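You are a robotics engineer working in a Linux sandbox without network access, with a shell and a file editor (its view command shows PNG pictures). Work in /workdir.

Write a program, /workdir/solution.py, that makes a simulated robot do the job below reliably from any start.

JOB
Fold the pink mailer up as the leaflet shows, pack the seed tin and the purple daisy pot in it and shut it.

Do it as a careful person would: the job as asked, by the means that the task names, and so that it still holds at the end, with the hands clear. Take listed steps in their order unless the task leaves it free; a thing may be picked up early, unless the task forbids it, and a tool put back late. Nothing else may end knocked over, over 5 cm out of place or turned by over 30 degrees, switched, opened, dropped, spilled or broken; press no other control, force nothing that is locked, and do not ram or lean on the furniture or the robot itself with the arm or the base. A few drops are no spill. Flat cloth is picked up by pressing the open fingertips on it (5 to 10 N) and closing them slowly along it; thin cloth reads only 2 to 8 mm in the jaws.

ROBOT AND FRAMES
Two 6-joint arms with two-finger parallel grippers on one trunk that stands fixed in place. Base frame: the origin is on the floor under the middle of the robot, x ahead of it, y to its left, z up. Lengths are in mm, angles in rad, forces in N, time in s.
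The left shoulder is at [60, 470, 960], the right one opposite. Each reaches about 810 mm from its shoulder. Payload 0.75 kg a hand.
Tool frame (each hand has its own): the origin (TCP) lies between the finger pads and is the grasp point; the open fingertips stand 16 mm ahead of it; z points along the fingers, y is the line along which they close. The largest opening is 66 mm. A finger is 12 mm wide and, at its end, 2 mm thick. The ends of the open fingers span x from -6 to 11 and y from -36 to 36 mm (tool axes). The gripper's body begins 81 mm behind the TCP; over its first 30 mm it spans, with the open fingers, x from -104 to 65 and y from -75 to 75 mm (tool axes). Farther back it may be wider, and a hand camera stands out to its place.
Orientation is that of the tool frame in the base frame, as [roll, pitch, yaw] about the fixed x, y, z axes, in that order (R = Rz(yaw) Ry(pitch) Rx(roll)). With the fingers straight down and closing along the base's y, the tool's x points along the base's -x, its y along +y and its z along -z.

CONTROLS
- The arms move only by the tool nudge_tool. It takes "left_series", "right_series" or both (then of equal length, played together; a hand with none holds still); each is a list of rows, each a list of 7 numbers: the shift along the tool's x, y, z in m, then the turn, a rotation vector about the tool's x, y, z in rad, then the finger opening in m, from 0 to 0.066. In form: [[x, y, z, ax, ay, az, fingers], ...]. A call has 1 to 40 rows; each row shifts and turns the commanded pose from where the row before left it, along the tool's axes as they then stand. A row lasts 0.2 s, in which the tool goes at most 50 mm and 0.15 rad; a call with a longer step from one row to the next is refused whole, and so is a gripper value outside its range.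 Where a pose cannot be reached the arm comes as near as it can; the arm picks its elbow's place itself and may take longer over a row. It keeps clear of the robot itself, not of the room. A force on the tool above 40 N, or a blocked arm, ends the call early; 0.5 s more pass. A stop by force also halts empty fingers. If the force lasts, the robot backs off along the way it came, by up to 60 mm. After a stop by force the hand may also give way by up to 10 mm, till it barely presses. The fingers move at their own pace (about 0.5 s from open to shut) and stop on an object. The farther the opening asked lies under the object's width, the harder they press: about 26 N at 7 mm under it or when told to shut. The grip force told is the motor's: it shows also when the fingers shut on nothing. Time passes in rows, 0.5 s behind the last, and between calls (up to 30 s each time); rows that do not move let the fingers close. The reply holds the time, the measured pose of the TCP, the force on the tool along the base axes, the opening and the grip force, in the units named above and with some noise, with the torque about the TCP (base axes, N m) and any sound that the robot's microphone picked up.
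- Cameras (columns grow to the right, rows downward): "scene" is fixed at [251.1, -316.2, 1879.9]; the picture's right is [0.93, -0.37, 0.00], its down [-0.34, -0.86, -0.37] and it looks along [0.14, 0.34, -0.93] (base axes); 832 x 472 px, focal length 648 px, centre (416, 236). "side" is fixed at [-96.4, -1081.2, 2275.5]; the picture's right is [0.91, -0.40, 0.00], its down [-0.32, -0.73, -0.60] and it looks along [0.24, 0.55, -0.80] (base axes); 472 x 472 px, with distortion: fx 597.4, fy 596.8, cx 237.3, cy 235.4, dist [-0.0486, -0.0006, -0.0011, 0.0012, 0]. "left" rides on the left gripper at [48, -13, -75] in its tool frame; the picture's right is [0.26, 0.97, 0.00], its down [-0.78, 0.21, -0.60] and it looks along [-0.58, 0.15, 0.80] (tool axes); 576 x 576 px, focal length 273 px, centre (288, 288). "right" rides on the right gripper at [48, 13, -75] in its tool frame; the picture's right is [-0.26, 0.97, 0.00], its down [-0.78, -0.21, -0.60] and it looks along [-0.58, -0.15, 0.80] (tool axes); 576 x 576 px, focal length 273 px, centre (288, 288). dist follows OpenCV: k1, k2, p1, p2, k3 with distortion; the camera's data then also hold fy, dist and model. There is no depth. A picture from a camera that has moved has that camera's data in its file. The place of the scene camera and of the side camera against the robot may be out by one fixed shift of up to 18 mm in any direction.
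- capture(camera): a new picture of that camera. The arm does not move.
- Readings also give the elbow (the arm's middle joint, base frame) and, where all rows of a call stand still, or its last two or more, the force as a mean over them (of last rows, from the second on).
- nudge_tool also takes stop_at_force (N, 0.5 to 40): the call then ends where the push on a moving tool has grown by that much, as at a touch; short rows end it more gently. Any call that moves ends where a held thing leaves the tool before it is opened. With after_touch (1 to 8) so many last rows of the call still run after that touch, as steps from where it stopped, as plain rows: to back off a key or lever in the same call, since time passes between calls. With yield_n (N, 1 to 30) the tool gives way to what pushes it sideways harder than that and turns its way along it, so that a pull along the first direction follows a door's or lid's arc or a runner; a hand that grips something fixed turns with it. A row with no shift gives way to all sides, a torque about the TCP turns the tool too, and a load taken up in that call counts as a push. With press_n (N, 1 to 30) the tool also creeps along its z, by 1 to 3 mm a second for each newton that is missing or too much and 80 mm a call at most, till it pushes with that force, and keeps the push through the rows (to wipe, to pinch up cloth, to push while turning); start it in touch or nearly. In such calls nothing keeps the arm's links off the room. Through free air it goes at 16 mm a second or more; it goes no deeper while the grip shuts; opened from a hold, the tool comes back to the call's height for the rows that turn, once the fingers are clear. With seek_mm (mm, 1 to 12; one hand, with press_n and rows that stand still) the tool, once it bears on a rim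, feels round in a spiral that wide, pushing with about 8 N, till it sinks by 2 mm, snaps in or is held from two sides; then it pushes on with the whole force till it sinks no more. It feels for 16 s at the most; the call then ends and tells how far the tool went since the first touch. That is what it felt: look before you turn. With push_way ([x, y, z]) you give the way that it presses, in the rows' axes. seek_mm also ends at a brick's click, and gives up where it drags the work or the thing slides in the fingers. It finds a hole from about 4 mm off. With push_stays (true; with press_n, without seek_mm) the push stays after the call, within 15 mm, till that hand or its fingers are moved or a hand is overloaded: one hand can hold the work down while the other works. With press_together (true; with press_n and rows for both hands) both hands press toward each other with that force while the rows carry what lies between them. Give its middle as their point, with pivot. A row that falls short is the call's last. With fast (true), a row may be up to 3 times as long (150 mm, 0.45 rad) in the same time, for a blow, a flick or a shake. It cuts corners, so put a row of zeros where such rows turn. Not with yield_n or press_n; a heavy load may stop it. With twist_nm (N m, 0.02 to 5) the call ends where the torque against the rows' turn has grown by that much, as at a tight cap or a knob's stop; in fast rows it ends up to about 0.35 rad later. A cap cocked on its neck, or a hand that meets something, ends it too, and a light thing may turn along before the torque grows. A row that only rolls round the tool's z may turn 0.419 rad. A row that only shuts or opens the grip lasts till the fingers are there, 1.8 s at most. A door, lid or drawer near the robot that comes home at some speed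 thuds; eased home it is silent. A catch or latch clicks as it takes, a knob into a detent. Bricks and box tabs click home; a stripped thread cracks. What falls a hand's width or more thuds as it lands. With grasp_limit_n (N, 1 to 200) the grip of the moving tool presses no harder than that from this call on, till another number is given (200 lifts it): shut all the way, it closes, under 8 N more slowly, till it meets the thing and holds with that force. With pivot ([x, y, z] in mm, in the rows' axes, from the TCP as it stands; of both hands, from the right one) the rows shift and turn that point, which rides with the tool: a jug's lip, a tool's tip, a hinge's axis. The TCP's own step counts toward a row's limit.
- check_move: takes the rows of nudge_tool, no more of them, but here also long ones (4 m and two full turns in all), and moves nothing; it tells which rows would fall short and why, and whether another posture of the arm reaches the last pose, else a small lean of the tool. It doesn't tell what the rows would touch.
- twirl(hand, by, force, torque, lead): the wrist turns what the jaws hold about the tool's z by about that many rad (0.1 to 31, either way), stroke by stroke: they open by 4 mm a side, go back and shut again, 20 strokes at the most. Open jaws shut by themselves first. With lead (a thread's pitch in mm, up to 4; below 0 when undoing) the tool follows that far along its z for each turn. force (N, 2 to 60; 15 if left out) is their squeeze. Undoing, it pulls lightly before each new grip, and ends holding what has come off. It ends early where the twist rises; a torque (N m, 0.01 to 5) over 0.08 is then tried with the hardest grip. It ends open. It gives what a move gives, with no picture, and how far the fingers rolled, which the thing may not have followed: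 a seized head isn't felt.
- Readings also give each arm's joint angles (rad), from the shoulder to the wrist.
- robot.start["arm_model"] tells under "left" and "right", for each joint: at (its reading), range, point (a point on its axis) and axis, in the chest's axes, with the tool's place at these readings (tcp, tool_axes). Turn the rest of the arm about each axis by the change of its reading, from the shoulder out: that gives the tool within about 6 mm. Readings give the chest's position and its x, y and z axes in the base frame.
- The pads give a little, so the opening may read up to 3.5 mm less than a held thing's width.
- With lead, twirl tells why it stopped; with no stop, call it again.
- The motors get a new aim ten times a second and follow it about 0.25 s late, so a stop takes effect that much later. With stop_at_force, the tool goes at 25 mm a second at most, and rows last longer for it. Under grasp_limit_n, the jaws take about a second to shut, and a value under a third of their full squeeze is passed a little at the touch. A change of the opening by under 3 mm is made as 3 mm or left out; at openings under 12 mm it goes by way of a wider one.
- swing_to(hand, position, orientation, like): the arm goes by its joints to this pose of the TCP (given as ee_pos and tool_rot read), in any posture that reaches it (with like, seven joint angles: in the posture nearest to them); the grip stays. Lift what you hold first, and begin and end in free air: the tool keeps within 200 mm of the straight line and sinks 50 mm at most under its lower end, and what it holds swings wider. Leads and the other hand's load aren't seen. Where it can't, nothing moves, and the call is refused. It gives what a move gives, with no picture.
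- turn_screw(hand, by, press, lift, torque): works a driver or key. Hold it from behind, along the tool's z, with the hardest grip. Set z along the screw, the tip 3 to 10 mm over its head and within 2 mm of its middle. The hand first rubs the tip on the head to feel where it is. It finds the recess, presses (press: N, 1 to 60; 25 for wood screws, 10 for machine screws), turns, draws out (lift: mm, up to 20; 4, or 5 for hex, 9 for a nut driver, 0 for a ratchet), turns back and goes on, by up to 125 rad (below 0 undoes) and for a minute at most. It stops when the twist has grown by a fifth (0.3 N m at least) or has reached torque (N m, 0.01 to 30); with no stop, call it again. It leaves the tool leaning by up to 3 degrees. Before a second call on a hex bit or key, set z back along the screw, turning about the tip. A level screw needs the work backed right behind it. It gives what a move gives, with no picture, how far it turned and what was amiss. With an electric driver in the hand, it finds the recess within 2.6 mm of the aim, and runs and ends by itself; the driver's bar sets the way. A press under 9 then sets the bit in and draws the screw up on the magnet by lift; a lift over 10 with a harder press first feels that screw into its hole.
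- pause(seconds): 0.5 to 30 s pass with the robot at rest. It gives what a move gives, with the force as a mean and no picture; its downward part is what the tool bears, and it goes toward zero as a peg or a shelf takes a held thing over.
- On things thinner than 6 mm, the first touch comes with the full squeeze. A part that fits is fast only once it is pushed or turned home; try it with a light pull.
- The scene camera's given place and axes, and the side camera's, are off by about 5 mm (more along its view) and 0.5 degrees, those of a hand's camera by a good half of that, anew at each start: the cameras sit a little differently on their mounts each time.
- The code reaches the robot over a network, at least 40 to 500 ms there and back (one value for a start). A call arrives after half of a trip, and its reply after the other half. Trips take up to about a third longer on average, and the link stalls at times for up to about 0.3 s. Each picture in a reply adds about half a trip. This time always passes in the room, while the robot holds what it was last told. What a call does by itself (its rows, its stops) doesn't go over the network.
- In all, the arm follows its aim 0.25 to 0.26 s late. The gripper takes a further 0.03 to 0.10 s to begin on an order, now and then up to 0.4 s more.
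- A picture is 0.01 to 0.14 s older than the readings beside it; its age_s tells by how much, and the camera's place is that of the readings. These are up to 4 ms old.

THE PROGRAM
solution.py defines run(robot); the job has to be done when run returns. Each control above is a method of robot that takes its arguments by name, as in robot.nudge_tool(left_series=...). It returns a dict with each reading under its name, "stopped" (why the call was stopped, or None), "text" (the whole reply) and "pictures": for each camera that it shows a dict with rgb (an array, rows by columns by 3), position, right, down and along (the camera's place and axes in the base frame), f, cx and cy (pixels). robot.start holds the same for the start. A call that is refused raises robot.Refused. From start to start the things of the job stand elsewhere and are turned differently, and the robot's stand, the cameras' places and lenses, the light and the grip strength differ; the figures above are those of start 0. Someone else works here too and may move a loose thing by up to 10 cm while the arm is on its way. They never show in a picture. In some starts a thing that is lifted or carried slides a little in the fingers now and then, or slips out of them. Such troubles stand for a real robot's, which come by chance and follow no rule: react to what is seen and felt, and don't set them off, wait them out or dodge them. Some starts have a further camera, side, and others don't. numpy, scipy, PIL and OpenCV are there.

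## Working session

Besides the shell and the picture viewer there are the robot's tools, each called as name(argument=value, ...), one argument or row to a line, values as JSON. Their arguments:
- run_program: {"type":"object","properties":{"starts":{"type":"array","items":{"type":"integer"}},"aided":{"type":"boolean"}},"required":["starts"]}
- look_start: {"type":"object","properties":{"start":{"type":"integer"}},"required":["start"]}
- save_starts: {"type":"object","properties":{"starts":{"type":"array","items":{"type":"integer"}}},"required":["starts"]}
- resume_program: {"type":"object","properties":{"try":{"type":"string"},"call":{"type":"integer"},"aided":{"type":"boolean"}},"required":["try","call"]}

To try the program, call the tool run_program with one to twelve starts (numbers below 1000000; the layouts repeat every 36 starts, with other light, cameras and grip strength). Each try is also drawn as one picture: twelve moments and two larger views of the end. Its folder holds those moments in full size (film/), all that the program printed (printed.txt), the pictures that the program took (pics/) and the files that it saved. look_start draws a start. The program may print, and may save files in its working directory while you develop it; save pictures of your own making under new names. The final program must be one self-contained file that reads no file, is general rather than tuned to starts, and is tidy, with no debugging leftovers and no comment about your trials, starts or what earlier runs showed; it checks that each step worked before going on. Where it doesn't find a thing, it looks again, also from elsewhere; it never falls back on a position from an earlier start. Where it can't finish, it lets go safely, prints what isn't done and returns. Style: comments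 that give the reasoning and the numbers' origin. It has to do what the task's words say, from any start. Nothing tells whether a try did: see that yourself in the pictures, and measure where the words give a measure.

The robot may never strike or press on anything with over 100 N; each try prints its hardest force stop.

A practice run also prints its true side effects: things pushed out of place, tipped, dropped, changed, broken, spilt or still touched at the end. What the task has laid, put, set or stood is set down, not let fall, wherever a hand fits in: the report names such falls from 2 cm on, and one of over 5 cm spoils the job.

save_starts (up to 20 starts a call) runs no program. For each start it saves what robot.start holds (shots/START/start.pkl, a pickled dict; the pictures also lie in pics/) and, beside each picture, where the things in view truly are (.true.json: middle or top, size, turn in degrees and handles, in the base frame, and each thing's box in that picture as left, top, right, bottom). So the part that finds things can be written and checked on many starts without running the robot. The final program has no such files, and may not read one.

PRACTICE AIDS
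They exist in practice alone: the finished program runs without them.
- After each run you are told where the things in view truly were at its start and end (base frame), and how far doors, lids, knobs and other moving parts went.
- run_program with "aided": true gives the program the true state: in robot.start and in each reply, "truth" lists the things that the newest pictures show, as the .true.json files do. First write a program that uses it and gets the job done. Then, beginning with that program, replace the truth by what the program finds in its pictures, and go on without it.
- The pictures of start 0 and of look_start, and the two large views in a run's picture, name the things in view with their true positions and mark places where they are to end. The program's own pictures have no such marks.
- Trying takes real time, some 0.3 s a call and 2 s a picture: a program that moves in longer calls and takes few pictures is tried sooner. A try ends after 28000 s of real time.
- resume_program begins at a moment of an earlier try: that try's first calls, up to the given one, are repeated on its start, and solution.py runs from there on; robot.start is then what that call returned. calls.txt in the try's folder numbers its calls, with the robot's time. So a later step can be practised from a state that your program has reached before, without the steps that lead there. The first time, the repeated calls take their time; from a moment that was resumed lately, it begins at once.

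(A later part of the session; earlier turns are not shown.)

```bash
cd /workdir; for r in 026 030 031 032 033 042 045; do echo "== $r"; tail -n 4 runs/${r}_start21/solution.py 2>/dev/null | cut -c1-250; cat runs/${r}_start21/out.txt | cut -c1-190; done; ls runs/060_start21
```

```text
== 026
    return S, A
def run(robot):
    S,A=begin(robot)
    steps(S,A,('park',park),('drag',drag),('wing',wing),('back1',back1),('back2',back2),('front',front),('earsL',ears,L),('swap',swap,L),('earsR',ears,Rr),('swap2',swap,Rr),('curl',curl,L))
-- park
8 parked |r [ 182.3 -264.8   71.2] e[ 0.1 -0.7  1.2] F[ 0  0 -4] box[0 0 1] 0 0
CHECKPOINT park 8
-- drag
11 on |l [-2.3  4.6  2. ] e[-2.3  4.6 -3. ] F[-1  1 20] box[0 0 1] 0 0
12 dragged |l [-5.1 -5.5  1.5] e[14.9 14.5 -3.5] F[ 0 11 15] box[ -3 -10   1] 0 0
13 free |l [-17.5 -23.   40.4] e[ 2.5 -3.   5.4] F[ 2 -2 -5] box[-10 -19   1] 1 0
CHECKPOINT drag 13
-- wing
22 table |l [179.5 135.5  -0.7] e[-2.5  1.  -0.7] F[-6  5 15] box[0 0 2] -0 0
23 edge |l [180.6 127.3  -0.8] e[-1.4 -1.2 -0.2] F[-10  20  14] box[0 0 2] -0 0
24 off |l [181.4 137.6  44.5] e[-0.6  2.6 -0.5] F[ 9 -5 -3] box[ 1 -1  2] -0 0 LW=30
CHECKPOINT wing 25
-- back1
32 back44 |l [133.2 107.6  94.3] e[ 0.3  1.  -4.1] F[-6  3  2] w1.8 box[-1  0  1] 0 0 back=43 LW=24
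36 carried |l [196.6  98.9  96.8] e[-0.3  0.8 -2.6] F[-2  0  1] w29.9 box[62 -8  1] 0 0 back=36 lid=1 LW=25
CHECKPOINT back1 36
-- back2
41 regrip |l [136.4 106.5 101.9] e[-0.6  0.1 -2.1] F[-9  4  2] w1.8 box[0 0 4] 0 2 back=42 lid=2 LW=24 RO=2 RT=2 RFE=1
42 back85 |l [ 66.4 110.9 128.9] e[ 1.4  1.7 -3.5] F[10 -4 -4] w2.0 box[-2  1  3] 1 1 back=80 lid=0 LW=11 RO=1 RT=1
43 back126 |l [ -8.3 113.9 111.1] e[ 5.3  3.9 -2. ] F[ 6 -2 -4] w2.0 box[-4  1  2] 1 0 LW=-2 RO=0
   >> 44 left hand out of reach, approached as far as the arm can: row 8 (row 8: the arm would meet the robot's body; short by 4.0 mm and 0.035 rad)
44 TROUBLE left hand out of reach, approached as far as the arm can: row 8 (row 8: the arm would meet the robot's body; short by 4.0 mm and 0.035 rad) |l [-58.6 113.3  56.5] e[0. 0. 0.] F[ 0
== 030
    floor_hold(S,A,OTHER[h],-35*SIDE[h]); ears(S,A,h)
def run(robot):
    S,A=begin(robot,'028_start21/carry')
    steps(S,A,('back2',back2),('front',front),('earsL',earsH,L),('earsR',earsH,Rr))
-- back2
46 130 |l [-16.9 117.4 104.9] e[ 3.5  7.5 -3.7] F[-1  6 11] w2.0 box[-3  1  1] 1 0 front=1 back=124 lid=-2 LW=-3 RT=2 RFE=1
47 unheld |l [-20.8 114.4 103.8] e[-0.4  4.5 -4.9] F[-1  2  7] w2.0 box[-5 -2  1] 1 0 back=128 lid=-4 RT=1
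49 touch |r [ 27.2 -59.1  40. ] e[ 0.5 -4.1 -3.5] F[10  7 -4] box[-2 -1  1] 0 0 lid=-5
50 both |l [-49.2 112.2  78.4] e[2.7 2.3 0.9] F[-1  5  8] w2.0 |r [ 17.7 -61.8  26.4] e[ 6.9 -6.8 -0.5] F[ 4  1 10] box[-9 -5  1] 0 0 back=140 lid=2 LBE=-6 LW=-1 RBE=-6
52 Loff |r [ 16.9 -61.9  25.1] e[ 6.  -6.9 -1.8] F[ 5  2 10] box[-9 -5  1] 0 0 back=142 lid=1 LBE=-11 LW=8 RBE=-12
56 162 |r [ 16.9 -61.5  22.7] e[ 9.2 -6.5  2. ] F[ 6  2 16] box[-9 -5  1] 0 0 back=145 LBE=-18 RBE=-18
57 170 |r [ 17.6 -61.   20.5] e[12.2 -6.   6.5] F[ 5 -1 19] box[-9 -5  1] 0 0 back=146 LBE=-21 RBE=-21
58 100 |r [ 50.  -54.3  53.4] e[0.7 0.7 2. ] F[-9 -6  2] box[-9 -5  2] -1 0 back=92 LBE=-7 RBE=-7
59 off |r [ 79.4 -71.   73.9] e[1.4 4.  7.5] F[-7 -4 -2] box[-9 -5  2] -1 0 back=86
CHECKPOINT back2 60
-- front
   >> 66 left hand out of reach, approached as far as the arm can: row 2 (row 2: the arm would meet the robot's body; short by 12.0 mm and 0.0 rad)
66 TROUBLE left hand out of reach, approached as far as the arm can: row 2 (row 2: the arm would meet the robot's body; short by 12.0 mm and 0.0 rad) |l [-131.8  -57.9   14.7] e[ 0. -0.  0.]
== 031
    A.move({Rr:Goal(p+R@TIP+d,yawed(-np.arctan2(A.axes[1,0],A.axes[0,0]))@R,push=7*unit(d)+(0,0,-14))},step=6); S.show('dragged',[Rr]); let_go(A,Rr,85); S.sync(); print(A.origin)
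def run(robot):
    S,A=begin(robot,'030_start21/back2')
    steps(S,A,('shift',shift),('front',front),('earsL',earsH,L),('earsR',earsH,Rr))
-- shift
65 dragged |r [29.5  7.5  0.7] e[ 6.3 -3.7 -4.3] F[ -9 -10   8] box[37  9  1] -1 0 back=81 LBE=-7 LW=8 RT=1 RFE=1 RBE=-7
[392.1  42.7 740. ]
CHECKPOINT shift 66
-- front
76 table |l [-123.5  -62.    -2.7] e[ 0.7 -0.  -2.7] F[-3  3 12] box[0 0 2] 0 0
77 edge |l [-116.8  -61.9   -2.3] e[1.4 0.1 0.4] F[-17  11  13] box[0 0 2] 0 0
78 58 |l [-98.1 -62.5  42.9] e[-13.3  -0.5  -6.3] F[-14  12   6] box[ 2 -1  3] 0 1 front=44 RO=1
79 90 |l [-54.5 -61.8  48.6] e[ 1.5  0.2 -1.4] F[-6 10  1] box[0 0 2] 0 0 front=18 RO=0
80 150 |l [-18.1 -58.2  16.2] e[ -6.4   3.8 -10.5] F[ 1 -2  3] w4.0 box[0 0 2] 0 0
81 156 |l [-16.6 -54.7   6.3] e[ -7.5   7.3 -15.9] F[-3  7  4] w4.0 box[0 0 2] 0 0
82 held |l [-16.1 -55.    5.6] e[ -6.9   7.  -16.6] F[-2  3  2] w4.0 box[0 0 2] 0 0
83 done |l [-80.2 -64.9 102.1] e[-0.2 -2.9  7.1] F[ 3 -6 -3] box[0 0 2] 0 0
CHECKPOINT front 84
-- earsL
85 TROUBLE a move ended early: stopped in row 14 (right hand): the arm was blocked (hand on the other arm); the commanded pose is now the measured one |l [-88.4 -64.8 108.6] e[-0.  0.  0.] F
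== 032
    standby(S,A,h); floor_hold(S,A,OTHER[h],-35*SIDE[h]); ears(S,A,h); standby(S,A,h)
def run(robot):
    S,A=begin(robot,'031_start21/front')
    steps(S,A,('front2',front2),('earsL',earsH,L),('earsR',earsH,Rr))
-- front2
93 60 |l [-90.  -59.9  33.4] e[-5.3  2.1 -8.2] F[-8 10  1] box[0 0 2] 0 0 front=51 back=81 LBE=-7 LW=8 RT=2 RFE=1 RBE=-7
94 90 |l [-66.6 -64.4  45.8] e[-11.2  -2.4  -4.8] F[-9 11  0] box[ 0 -1  5] 0 2 front=76 RO=2 RT=1 RFE=0
95 140 |l [-19.3 -64.2  36.9] e[-2.1 -2.2  2.8] F[ 2 -3 11] w14.2 box[1 0 2] 0 0 front=132 RO=0
96 156 |l [ -9.5 -64.2  33.5] e[ 0.1 -2.2 10.8] F[ 1  0 23] w14.4 box[1 0 1] 0 0 front=140 LFE=-4 RFE=-6
97 done |l [-77.3 -64.9  96.4] e[ 2.7 -2.9  1.4] F[ 0 -1 -4] box[1 0 2] 0 0 front=74 LFE=-1 RFE=-1
99 end |l [-30.6 215.7 148.9] e[-0.6  0.7 -1.1] F[ 5 -3 -2] box[1 1 2] -1 0
CHECKPOINT front2 99
-- earsL
106 90 |l [50.6 93.1 34. ] e[14.  10.8  2.4] F[-2  5  5] w24.1 box[0 0 1] -0 0 back=96 LBE=25
107 163 |l [59.3 70.8 30.1] e[ 9.7 11.3  0.7] F[-5  6  4] w9.7 box[-1  0  1] -0 0 lid=-2 LBE=21
108 shut |l [60.3 64.7 29.7] e[5.7 5.2 1.1] F[-3  3  4] box[-1  0  1] -0 0 lid=-1 LBE=20 LW=9
109 off |l [ 39.8 105.9  32.5] e[3.3 1.1 1. ] F[ 7 -2 -6] w24.3 box[-7  3  1] 4 0 LBE=12
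113 90 |l [-42.3  87.4  31.7] e[-2.2  5.1 -1.6] F[-6  9  5] w23.9 box[ 4 -2  2] -3 0 front=95 back=84 LFE=29 LBE=9
114 163 |l [-52.1  60.   29.9] e[0.8 0.5 0.1] F[-3  5  3] w10.1 box[ 6 -4  1] -4 0 front=90 LFE=17
115 shut |l [-56.7  60.   27.3] e[ 1.   0.5 -1.1] F[-2  2  3] box[ 6 -4  1] -4 0 front=85 LFE=13
116 off |l [-39.7 103.2  33.9] e[ 0.4 -1.7  0.6] F[ 2 -2 -6] w24.5 box[ 6 -4  1] -4 0 front=87 LFE=16
CHECKPOINT earsL 118
-- earsR
126 90 |r [ 47.8 -95.8  30.4] e[ 12.8 -13.6  -0.2] F[-4 -6  4] w23.9 box[0 0 1] -0 0 front=74 back=96 LFE=12 RBE=22
127 163 |r [ 58.2 -70.1  28.7] e[ 10.  -10.6  -0.5] F[-5 -8  4] w9.5 box[0 0 1] -0 0 lid=0 RBE=21
128 shut |r [ 62.1 -69.4  27.3] e[ 8.9 -9.9 -1.3] F[-6 -8  2] box[0 0 1] -0 0 back=95 RBE=16
129 off |r [  38.6 -106.6   32.4] e[ 3.6 -1.8  1.8] F[ 8  5 -6] w23.4 box[-3 -2  1] -2 0 back=97 lid=-1 RBE=17 RW=1
133 90 |r [-41.8 -88.1  28.5] e[-1.7 -5.8 -4.8] F[ -7 -12   5] w23.0 box[2 2 2] 2 0 front=94 back=85 LFE=10 RFE=45 RBE=8
134 163 |r [-52.9 -60.5  29.4] e[-0.1 -1.  -0.3] F[-5 -7  5] w10.1 box[6 5 1] 3 0 front=88 back=84 LFE=8 RFE=20
135 shut |r [-58.1 -59.4  28.2] e[-0.4  0.2 -0.2] F[-2 -4  3] box[6 5 1] 3 0 front=83
136 off |r [ -40.  -104.2   35.1] e[0.1 0.6 1.8] F[ 3  3 -6] w22.0 box[6 5 1] 3 0 front=81 RFE=21
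CHECKPOINT earsR 138
== 033
    sweep(S,A,h,'front'); pinch_over(S,A,h,f'{h} front ear',(-54-30,79.85*SIDE[h]),22,26); standby(S,A,h)
def run(robot):
    S,A=begin(robot,'032_start21/front2')
    steps(S,A,('earsL',earsH,L))
-- earsL
109 10 |l [ 53.  125.4  14.1] e[0.4 3.4 0.3] F[10 -3 -5] box[0 0 1] -0 0 front=74 back=81 LFE=-1 LBE=12 LW=8 RT=1 RFE=-1 RBE=-7
110 25 |l [ 42.8 123.5  15.8] e[0.9 3.7 0.3] F[ 9 -3 -4] box[0 0 1] -0 0 back=82 LBE=25
111 45 |l [ 30.9 118.4  16.6] e[ 1.7  5.9 -0.9] F[ 9 -1 -5] box[0 0 1] -0 0 back=83 LBE=41
112 70 |l [ 19.5 104.3  18. ] e[ 1.4  6.3 -1.3] F[ 7  0 -5] box[0 0 1] -0 0 LBE=65
113 95 |l [13.9 84.6 17.9] e[-0.2  4.4 -2.1] F[ 6 -2 -5] box[0 0 1] -0 0 LBE=92
114 120 |l [15.7 66.3 16.9] e[-2.2  4.1 -2.4] F[ 3 -2 -6] box[0 0 1] -0 0 back=81 LBE=116
115 off |l [ 34.8 121.1  15. ] e[-1.5  1.5 -1.4] F[-6  2  3] box[0 0 1] -0 0 LBE=58
CHECKPOINT swleft 116
119 90 |l [38.3 85.4 36.1] e[3.2 3.1 1.3] F[ 1  1 -4] w32.0 box[0 0 1] 0 0 LBE=89
120 120 |l [39.4 73.1 34.2] e[ 2.3  3.2 -0.3] F[-5  4  4] w27.2 box[0 0 1] 0 0 back=74 LBE=116
121 154 |l [49.9 65.6 33.2] e[3.6 6.3 0.1] F[-6  4  3] w14.0 box[0 0 1] 0 0 back=77 lid=-1 LBE=150
122 shut |l [58.4 65.4 32.2] e[5.2 6.1 0.3] F[-3  4  3] w5.0 box[0 0 1] 0 0 back=81 lid=0 LBE=172
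123 off |l [ 37.3 107.2  36. ] e[2.2 2.3 1.1] F[ 5 -2 -5] w31.1 box[0 0 1] 0 0 back=78 LBE=101
130 10 |l [-54.  120.2  15.5] e[-0.1 -1.8  1.7] F[-3  1 -6] box[0 0 1] 0 0 front=76 LFE=13
131 25 |l [-44.1 118.6  19.4] e[-0.6 -1.1  2.7] F[-3  3  0] box[0 0 1] 0 0 front=77 LFE=27
132 45 |l [-30.9 111.2  20.2] e[ 0.3 -1.3  0. ] F[-4  3  3] box[0 0 1] 0 0 LFE=49
133 70 |l [-18.5  98.7  22. ] e[ 1.9  0.7 -1.2] F[-4  3  3] box[0 0 1] 0 0 LFE=72
134 95 |l [-13.3  82.7  23.6] e[ 3.1  2.6 -0.7] F[-4  3  3] box[0 0 1] 0 0 front=74 LFE=94
135 120 |l [-14.2  65.   22.1] e[ 5.9  2.8 -1.2] F[-4  3  3] box[0 0 1] 0 0 front=72 LFE=116
136 off |l [-37.4 120.1  17.7] e[ 0.6  0.6 -0.6] F[ 3 -1 -6] box[0 0 1] 0 0 LFE=58
140 90 |l [-37.1  84.2  37.3] e[ 3.6  2.  -0.2] F[-3  4  3] w32.0 box[0 0 1] 0 0 LFE=91
141 120 |l [-38.6  71.8  37.2] e[4.  1.8 0.4] F[-3  4  4] w27.2 box[0 0 1] 0 0 front=71 LFE=117
142 154 |l [-47.5  62.2  33.4] e[ 3.9  2.9 -0.5] F[-4  6  3] w12.6 box[0 0 1] 0 0 front=80 LFE=160
143 shut |l [-55.7  61.   30.4] e[ 2.4  1.6 -1.2] F[-4  7  5] w6.5 box[0 0 1] 0 0 LFE=172
144 off |l [-40.8 105.9  38.5] e[-0.1  1.   1. ] F[ 2 -1 -7] w31.7 box[0 0 1] 0 0 front=69 LFE=101
CHECKPOINT earsL 146
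== 042
    need(S,h+' top',70,120)
def run(robot):
    S,A=begin(robot,'033_start21/earsL')
    steps(S,A,('earsR',earsR),('hold',regrip,L),('clamp',clamp,Rr),('lid',lid_back,L),('cap',cap,L),('unclamp',unclamp,Rr),('in',tuck_in,L))
-- earsR
157 10 |r [  58.1 -125.    14.5] e[ 4.8 -3.   0.7] F[11  4 -5] box[0 0 2] 0 0 front=62 back=77 LFE=104 LBE=103 LW=8 RT=1 RFE=-1 RBE=7
158 25 |r [  49.1 -123.5   16.9] e[ 6.4 -3.8  0.7] F[11  4 -6] box[0 0 2] 0 0 RBE=18
159 45 |r [  38.4 -117.8   19.5] e[ 8.1 -5.4  0.5] F[ 9  2 -5] box[-1  0  1] 0 0 RBE=34
160 70 |r [  26.7 -103.6   21.1] e[ 7.4 -5.6 -0.3] F[ 8  3 -5] box[-1  0  2] 0 0 back=78 RBE=59
161 95 |r [ 19.8 -84.6  21.5] e[ 4.5 -4.4 -0.8] F[ 8  2 -5] box[-1  1  2] 0 0 LBE=104 RBE=88
162 120 |r [ 18.5 -67.8  20.6] e[-0.6 -5.6 -0.9] F[-5 -5  2] box[-1  1  1] 0 0 back=77 LFE=105 RBE=111
163 off |r [  34.3 -121.1   18.2] e[-2.8 -1.5  0.8] F[-6 -3  4] box[-1  1  1] 0 0 RBE=56
167 90 |r [ 42.2 -87.4  36.2] e[ 5.  -5.2  0.2] F[-4 -4  2] w32.0 box[0 1 1] 0 0 RBE=82
168 120 |r [ 42.7 -75.1  34.5] e[ 3.5 -5.2 -1. ] F[-7 -5  4] w27.2 box[1 1 1] 0 0 back=74 LBE=103 RBE=111
169 154 |r [ 54.2 -65.8  31.4] e[ 6.  -6.5 -2.1] F[-7 -5  4] w14.8 box[1 1 1] 0 0 back=69 lid=-1 LBE=101 RBE=147
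170 shut |r [ 61.  -65.1  29.9] e[ 5.9 -5.7 -2. ] F[-3 -6  4] w4.0 box[1 1 1] 1 0 back=76 lid=0 RBE=172
171 off |r [  39.5 -104.4   35.8] e[ 2.3  0.4 -0.1] F[ 7  4 -5] w31.1 box[1 1 1] 1 0 back=74 RBE=95
178 10 |r [ -59.  -121.6   12.2] e[-2.4  0.5 -1.4] F[-3 -2 -6] box[1 1 1] 1 0 RFE=12
179 25 |r [ -48.7 -119.6   17.9] e[-1.7  0.2 -0.8] F[-4 -3 -3] box[1 1 1] 1 0 RFE=25
180 45 |r [ -36.2 -110.9   25.4] e[-0.5  1.5  0.9] F[-5 -4  2] box[1 1 1] 1 0 RFE=46
181 70 |r [-25.1 -97.7  30.3] e[0.6 0.4 0.6] F[-5 -4  3] box[1 1 1] 1 0 RFE=71
182 95 |r [-21.9 -79.6  33.1] e[0.1 0.5 1.4] F[-5 -5  2] box[1 1 1] 1 0 RFE=96
183 120 |r [-23.1 -62.4  30.9] e[ 2.3 -0.1  1. ] F[-5 -5  3] box[1 1 1] 1 0 RFE=119
184 off |r [ -40.2 -116.6   22.8] e[1.7 2.9 1.5] F[ 4  3 -7] box[1 1 1] 1 0 RFE=60
188 90 |r [-45.4 -83.   38.8] e[ 1.2 -0.8 -0.3] F[-3 -4  3] w32.0 box[0 0 1] 0 0 RFE=90
189 120 |r [-45.8 -72.7  36.6] e[ 2.6 -2.8 -1.6] F[-4 -5  3] w27.2 box[0 0 1] 0 0 RFE=112
190 154 |r [-55.5 -62.4  30.3] e[ 1.1 -3.1 -3.6] F[-5 -6  2] w13.3 box[1 1 1] 0 0 front=63 LFE=104 RFE=152
191 shut |r [-63.5 -60.9  25.4] e[-0.6 -1.6 -5.2] F[-6 -9  5] w4.9 box[2 2 1] 1 0 LFE=103 RFE=172
192 off |r [ -45.8 -103.8   40.5] e[0.8 1.1 1.4] F[ 3  3 -6] w32.0 box[2 2 1] 1 0 front=62 LFE=101 RFE=101
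CHECKPOINT earsR 194
-- hold
201 held |l [-55.   32.5  44.8] e[ 0.6  0.5 -1.6] F[-2  0 15] w1.8 box[-3  0  2] -1 0 front=90
CHECKPOINT hold 201
-- clamp
206 over |r [ 14.1 -75.5  16.7] e[0.1 1.5 0.7] F[ 7  9 -3] w36.0 box[0 0 2] 0 0
207 light |r [ 14.1 -79.   15.5] e[ 0.1  0.8 -0.5] F[ 4  7 -3] w9.2 box[0 0 2] 0 0 RFE=98 RBE=94
208 slid |r [ 11.6 -81.   11.5] e[ 6.6 -1.1  3.5] F[ 8 10  0] w2.9 box[0 0 2] 0 0 back=80 RFE=91 RBE=88
209 down |r [  6.9 -80.5   1.2] e[ 1.9 -0.7 -1.3] F[2 1 7] w3.1 box[0 0 1] 0 0 back=90 lid=-2 RFE=90 RBE=89 RW=-2
210 hard |r [  6.8 -80.4   0.8] e[ 1.8 -0.5 -1.7] F[ 1 -1 14] w2.0 box[0 0 1] 0 0
214 free |r [  6.6 -80.5   0.9] e[ 1.6 -0.7 -1.6] F[ 2  1 15] w2.0 box[0 0 1] 0 0 front=75
CHECKPOINT clamp 214
-- lid
214 TROUBLE front is 74.9 |l [-30.1 214.4 148.5] e[ 0.4 -0.5 -1.5] F[ 3 -1 -2] |r [  7.1 -80.4   0.9] e[ 1.6 -0.7 -1.6] F[ 2  1 15] w2.0 box[0 0 1] 1 0
== 045
def take(S,A): standby(S,A,L); wall_hold(S,A,Rr)
def run(robot):
    S,A=begin(robot,'042_start21/earsR')
    steps(S,A,('hold',take),('lid',lid_back,L),('under',under,L),('press',ear_press,Rr),('cap',cap,L),('unpress',unpress,Rr),('in',tuck_in,L))
-- hold
202 held |r [-53.2 -32.9  46.3] e[ 2.4 -0.9 -0.1] F[-1  0 15] w1.8 box[-1  0  2] 1 0 front=90 back=74 LFE=101 LBE=101 LW=8 RT=1 RFE=96 RBE=95
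CHECKPOINT hold 202
-- lid
206 bent |l [ 96.1 102.3  99.8] e[8.4 3.1 1.3] F[-2  2  6] w2.0 box[0 0 1] 0 0 back=83 lid=-27 LW=-13
209 off |l [ 79.6 153.5 121.9] e[-1.8  1.8 -2.8] F[ 4 -1 -5] w44.6 box[0 0 1] 0 0 back=84 lid=-11 LW=0 lid?
CHECKPOINT lid 209
-- under
215 tilt |l [ 13.6 232.2   7.9] e[-1.4  0.2 -1.1] F[ 3 -2 -5] |r [-53.6 -34.   41.4] e[ 1.3 -2.3 -0.2] F[ 6  7 -4] w1.8 box[-2 -3 15] -1 8 lid=-10 RO=7
216 under |l [ 14.  203.6   6.8] e[-1.   0.6 -2.2] F[-3  2  5] box[-2 -3 16] -1 8
217 lifted |l [ 16.6 198.6  22.8] e[ 1.6  4.9 -2.2] F[ 4  1 -6] box[-1 -4 16] -1 8 LO=3 LT=2 LI=1
218 level |l [ 16.2 181.4  48.6] e[ 1.2  1.9 -0.9] F[ 0  2 -6] |r [-53.6 -26.3  31.7] e[ 1.3 -1.  -0.3] F[-5 -7 15] w1.8 box[-1 -1  1] -2 0 front=91 back=82 LO=26 LT=10 LI=9 RO=1
219 52 |l [ 16.  155.1  75. ] e[ 1.   1.8 -1.6] F[ 0  2 -3] box[-1 -1  2] -2 0 LO=43 LT=9 LI=8
224 free |l [ 17.3 152.5  78.5] e[ 2.3 -0.8  1.9] F[ 0  0 -3] box[  7 -69   1] -1 0 front=75 LO=18 LT=1 LI=1 RO=0 RI=1
CHECKPOINT under 224
-- press
229 over |r [ -4.9 -76.3  75.6] e[-1.1 -0.1 -0.9] F[-1  0 -4] w46.1 box[0 0 1] -0 0
230 touch |r [ -3.  -77.5  60.6] e[ 0.8 -1.3 -1.9] F[-2 -1  7] w45.9 box[0 0 2] -0 0 front=76
231 81.9321302301043 |r [  0.6 -78.4  58.2] e[ 0.6 -2.1 -2.9] F[-3 -1  6] w38.5 box[0 0 1] -0 0 front=79 RFE=95
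232 84 |r [  0.8 -79.2  57.2] e[ 0.8 -2.4 -2.7] F[-4 -2  6] w34.4 box[0 0 1] -0 0 front=80 RFE=94
233 88 |r [  2.1 -79.2  56. ] e[ 2.  -2.3 -1.7] F[-1 -1  6] w26.1 box[0 0 1] -0 0
234 92 |r [  2.3 -78.7  54.2] e[ 2.3 -1.9 -0.9] F[-3 -1  7] w17.6 box[ 0 -1  1] -0 0 RFE=95 RBE=96
235 tight |r [  1.9 -78.2  52.3] e[ 1.9 -1.9 -1.7] F[-2 -1 14] w11.2 box[ 0 -1  1] -0 0 front=81 back=83 RFE=96 RBE=97
235 TROUBLE front is 81.0 |l [ 10.6 220.8  80.4] e[ 2.9 -1.7  3.8] F[ 0  0 -1] |r [  1.9 -78.2  52.3] e[ 1.9 -1.9 -1.7] F[-2 -1 14] w11.2 box[ 0 -1  1] -0 0
calls.txt
entered.pkl
film
film.png
out.txt
pics
printed.txt
shut.pkl
solution.py
trace.pkl
```

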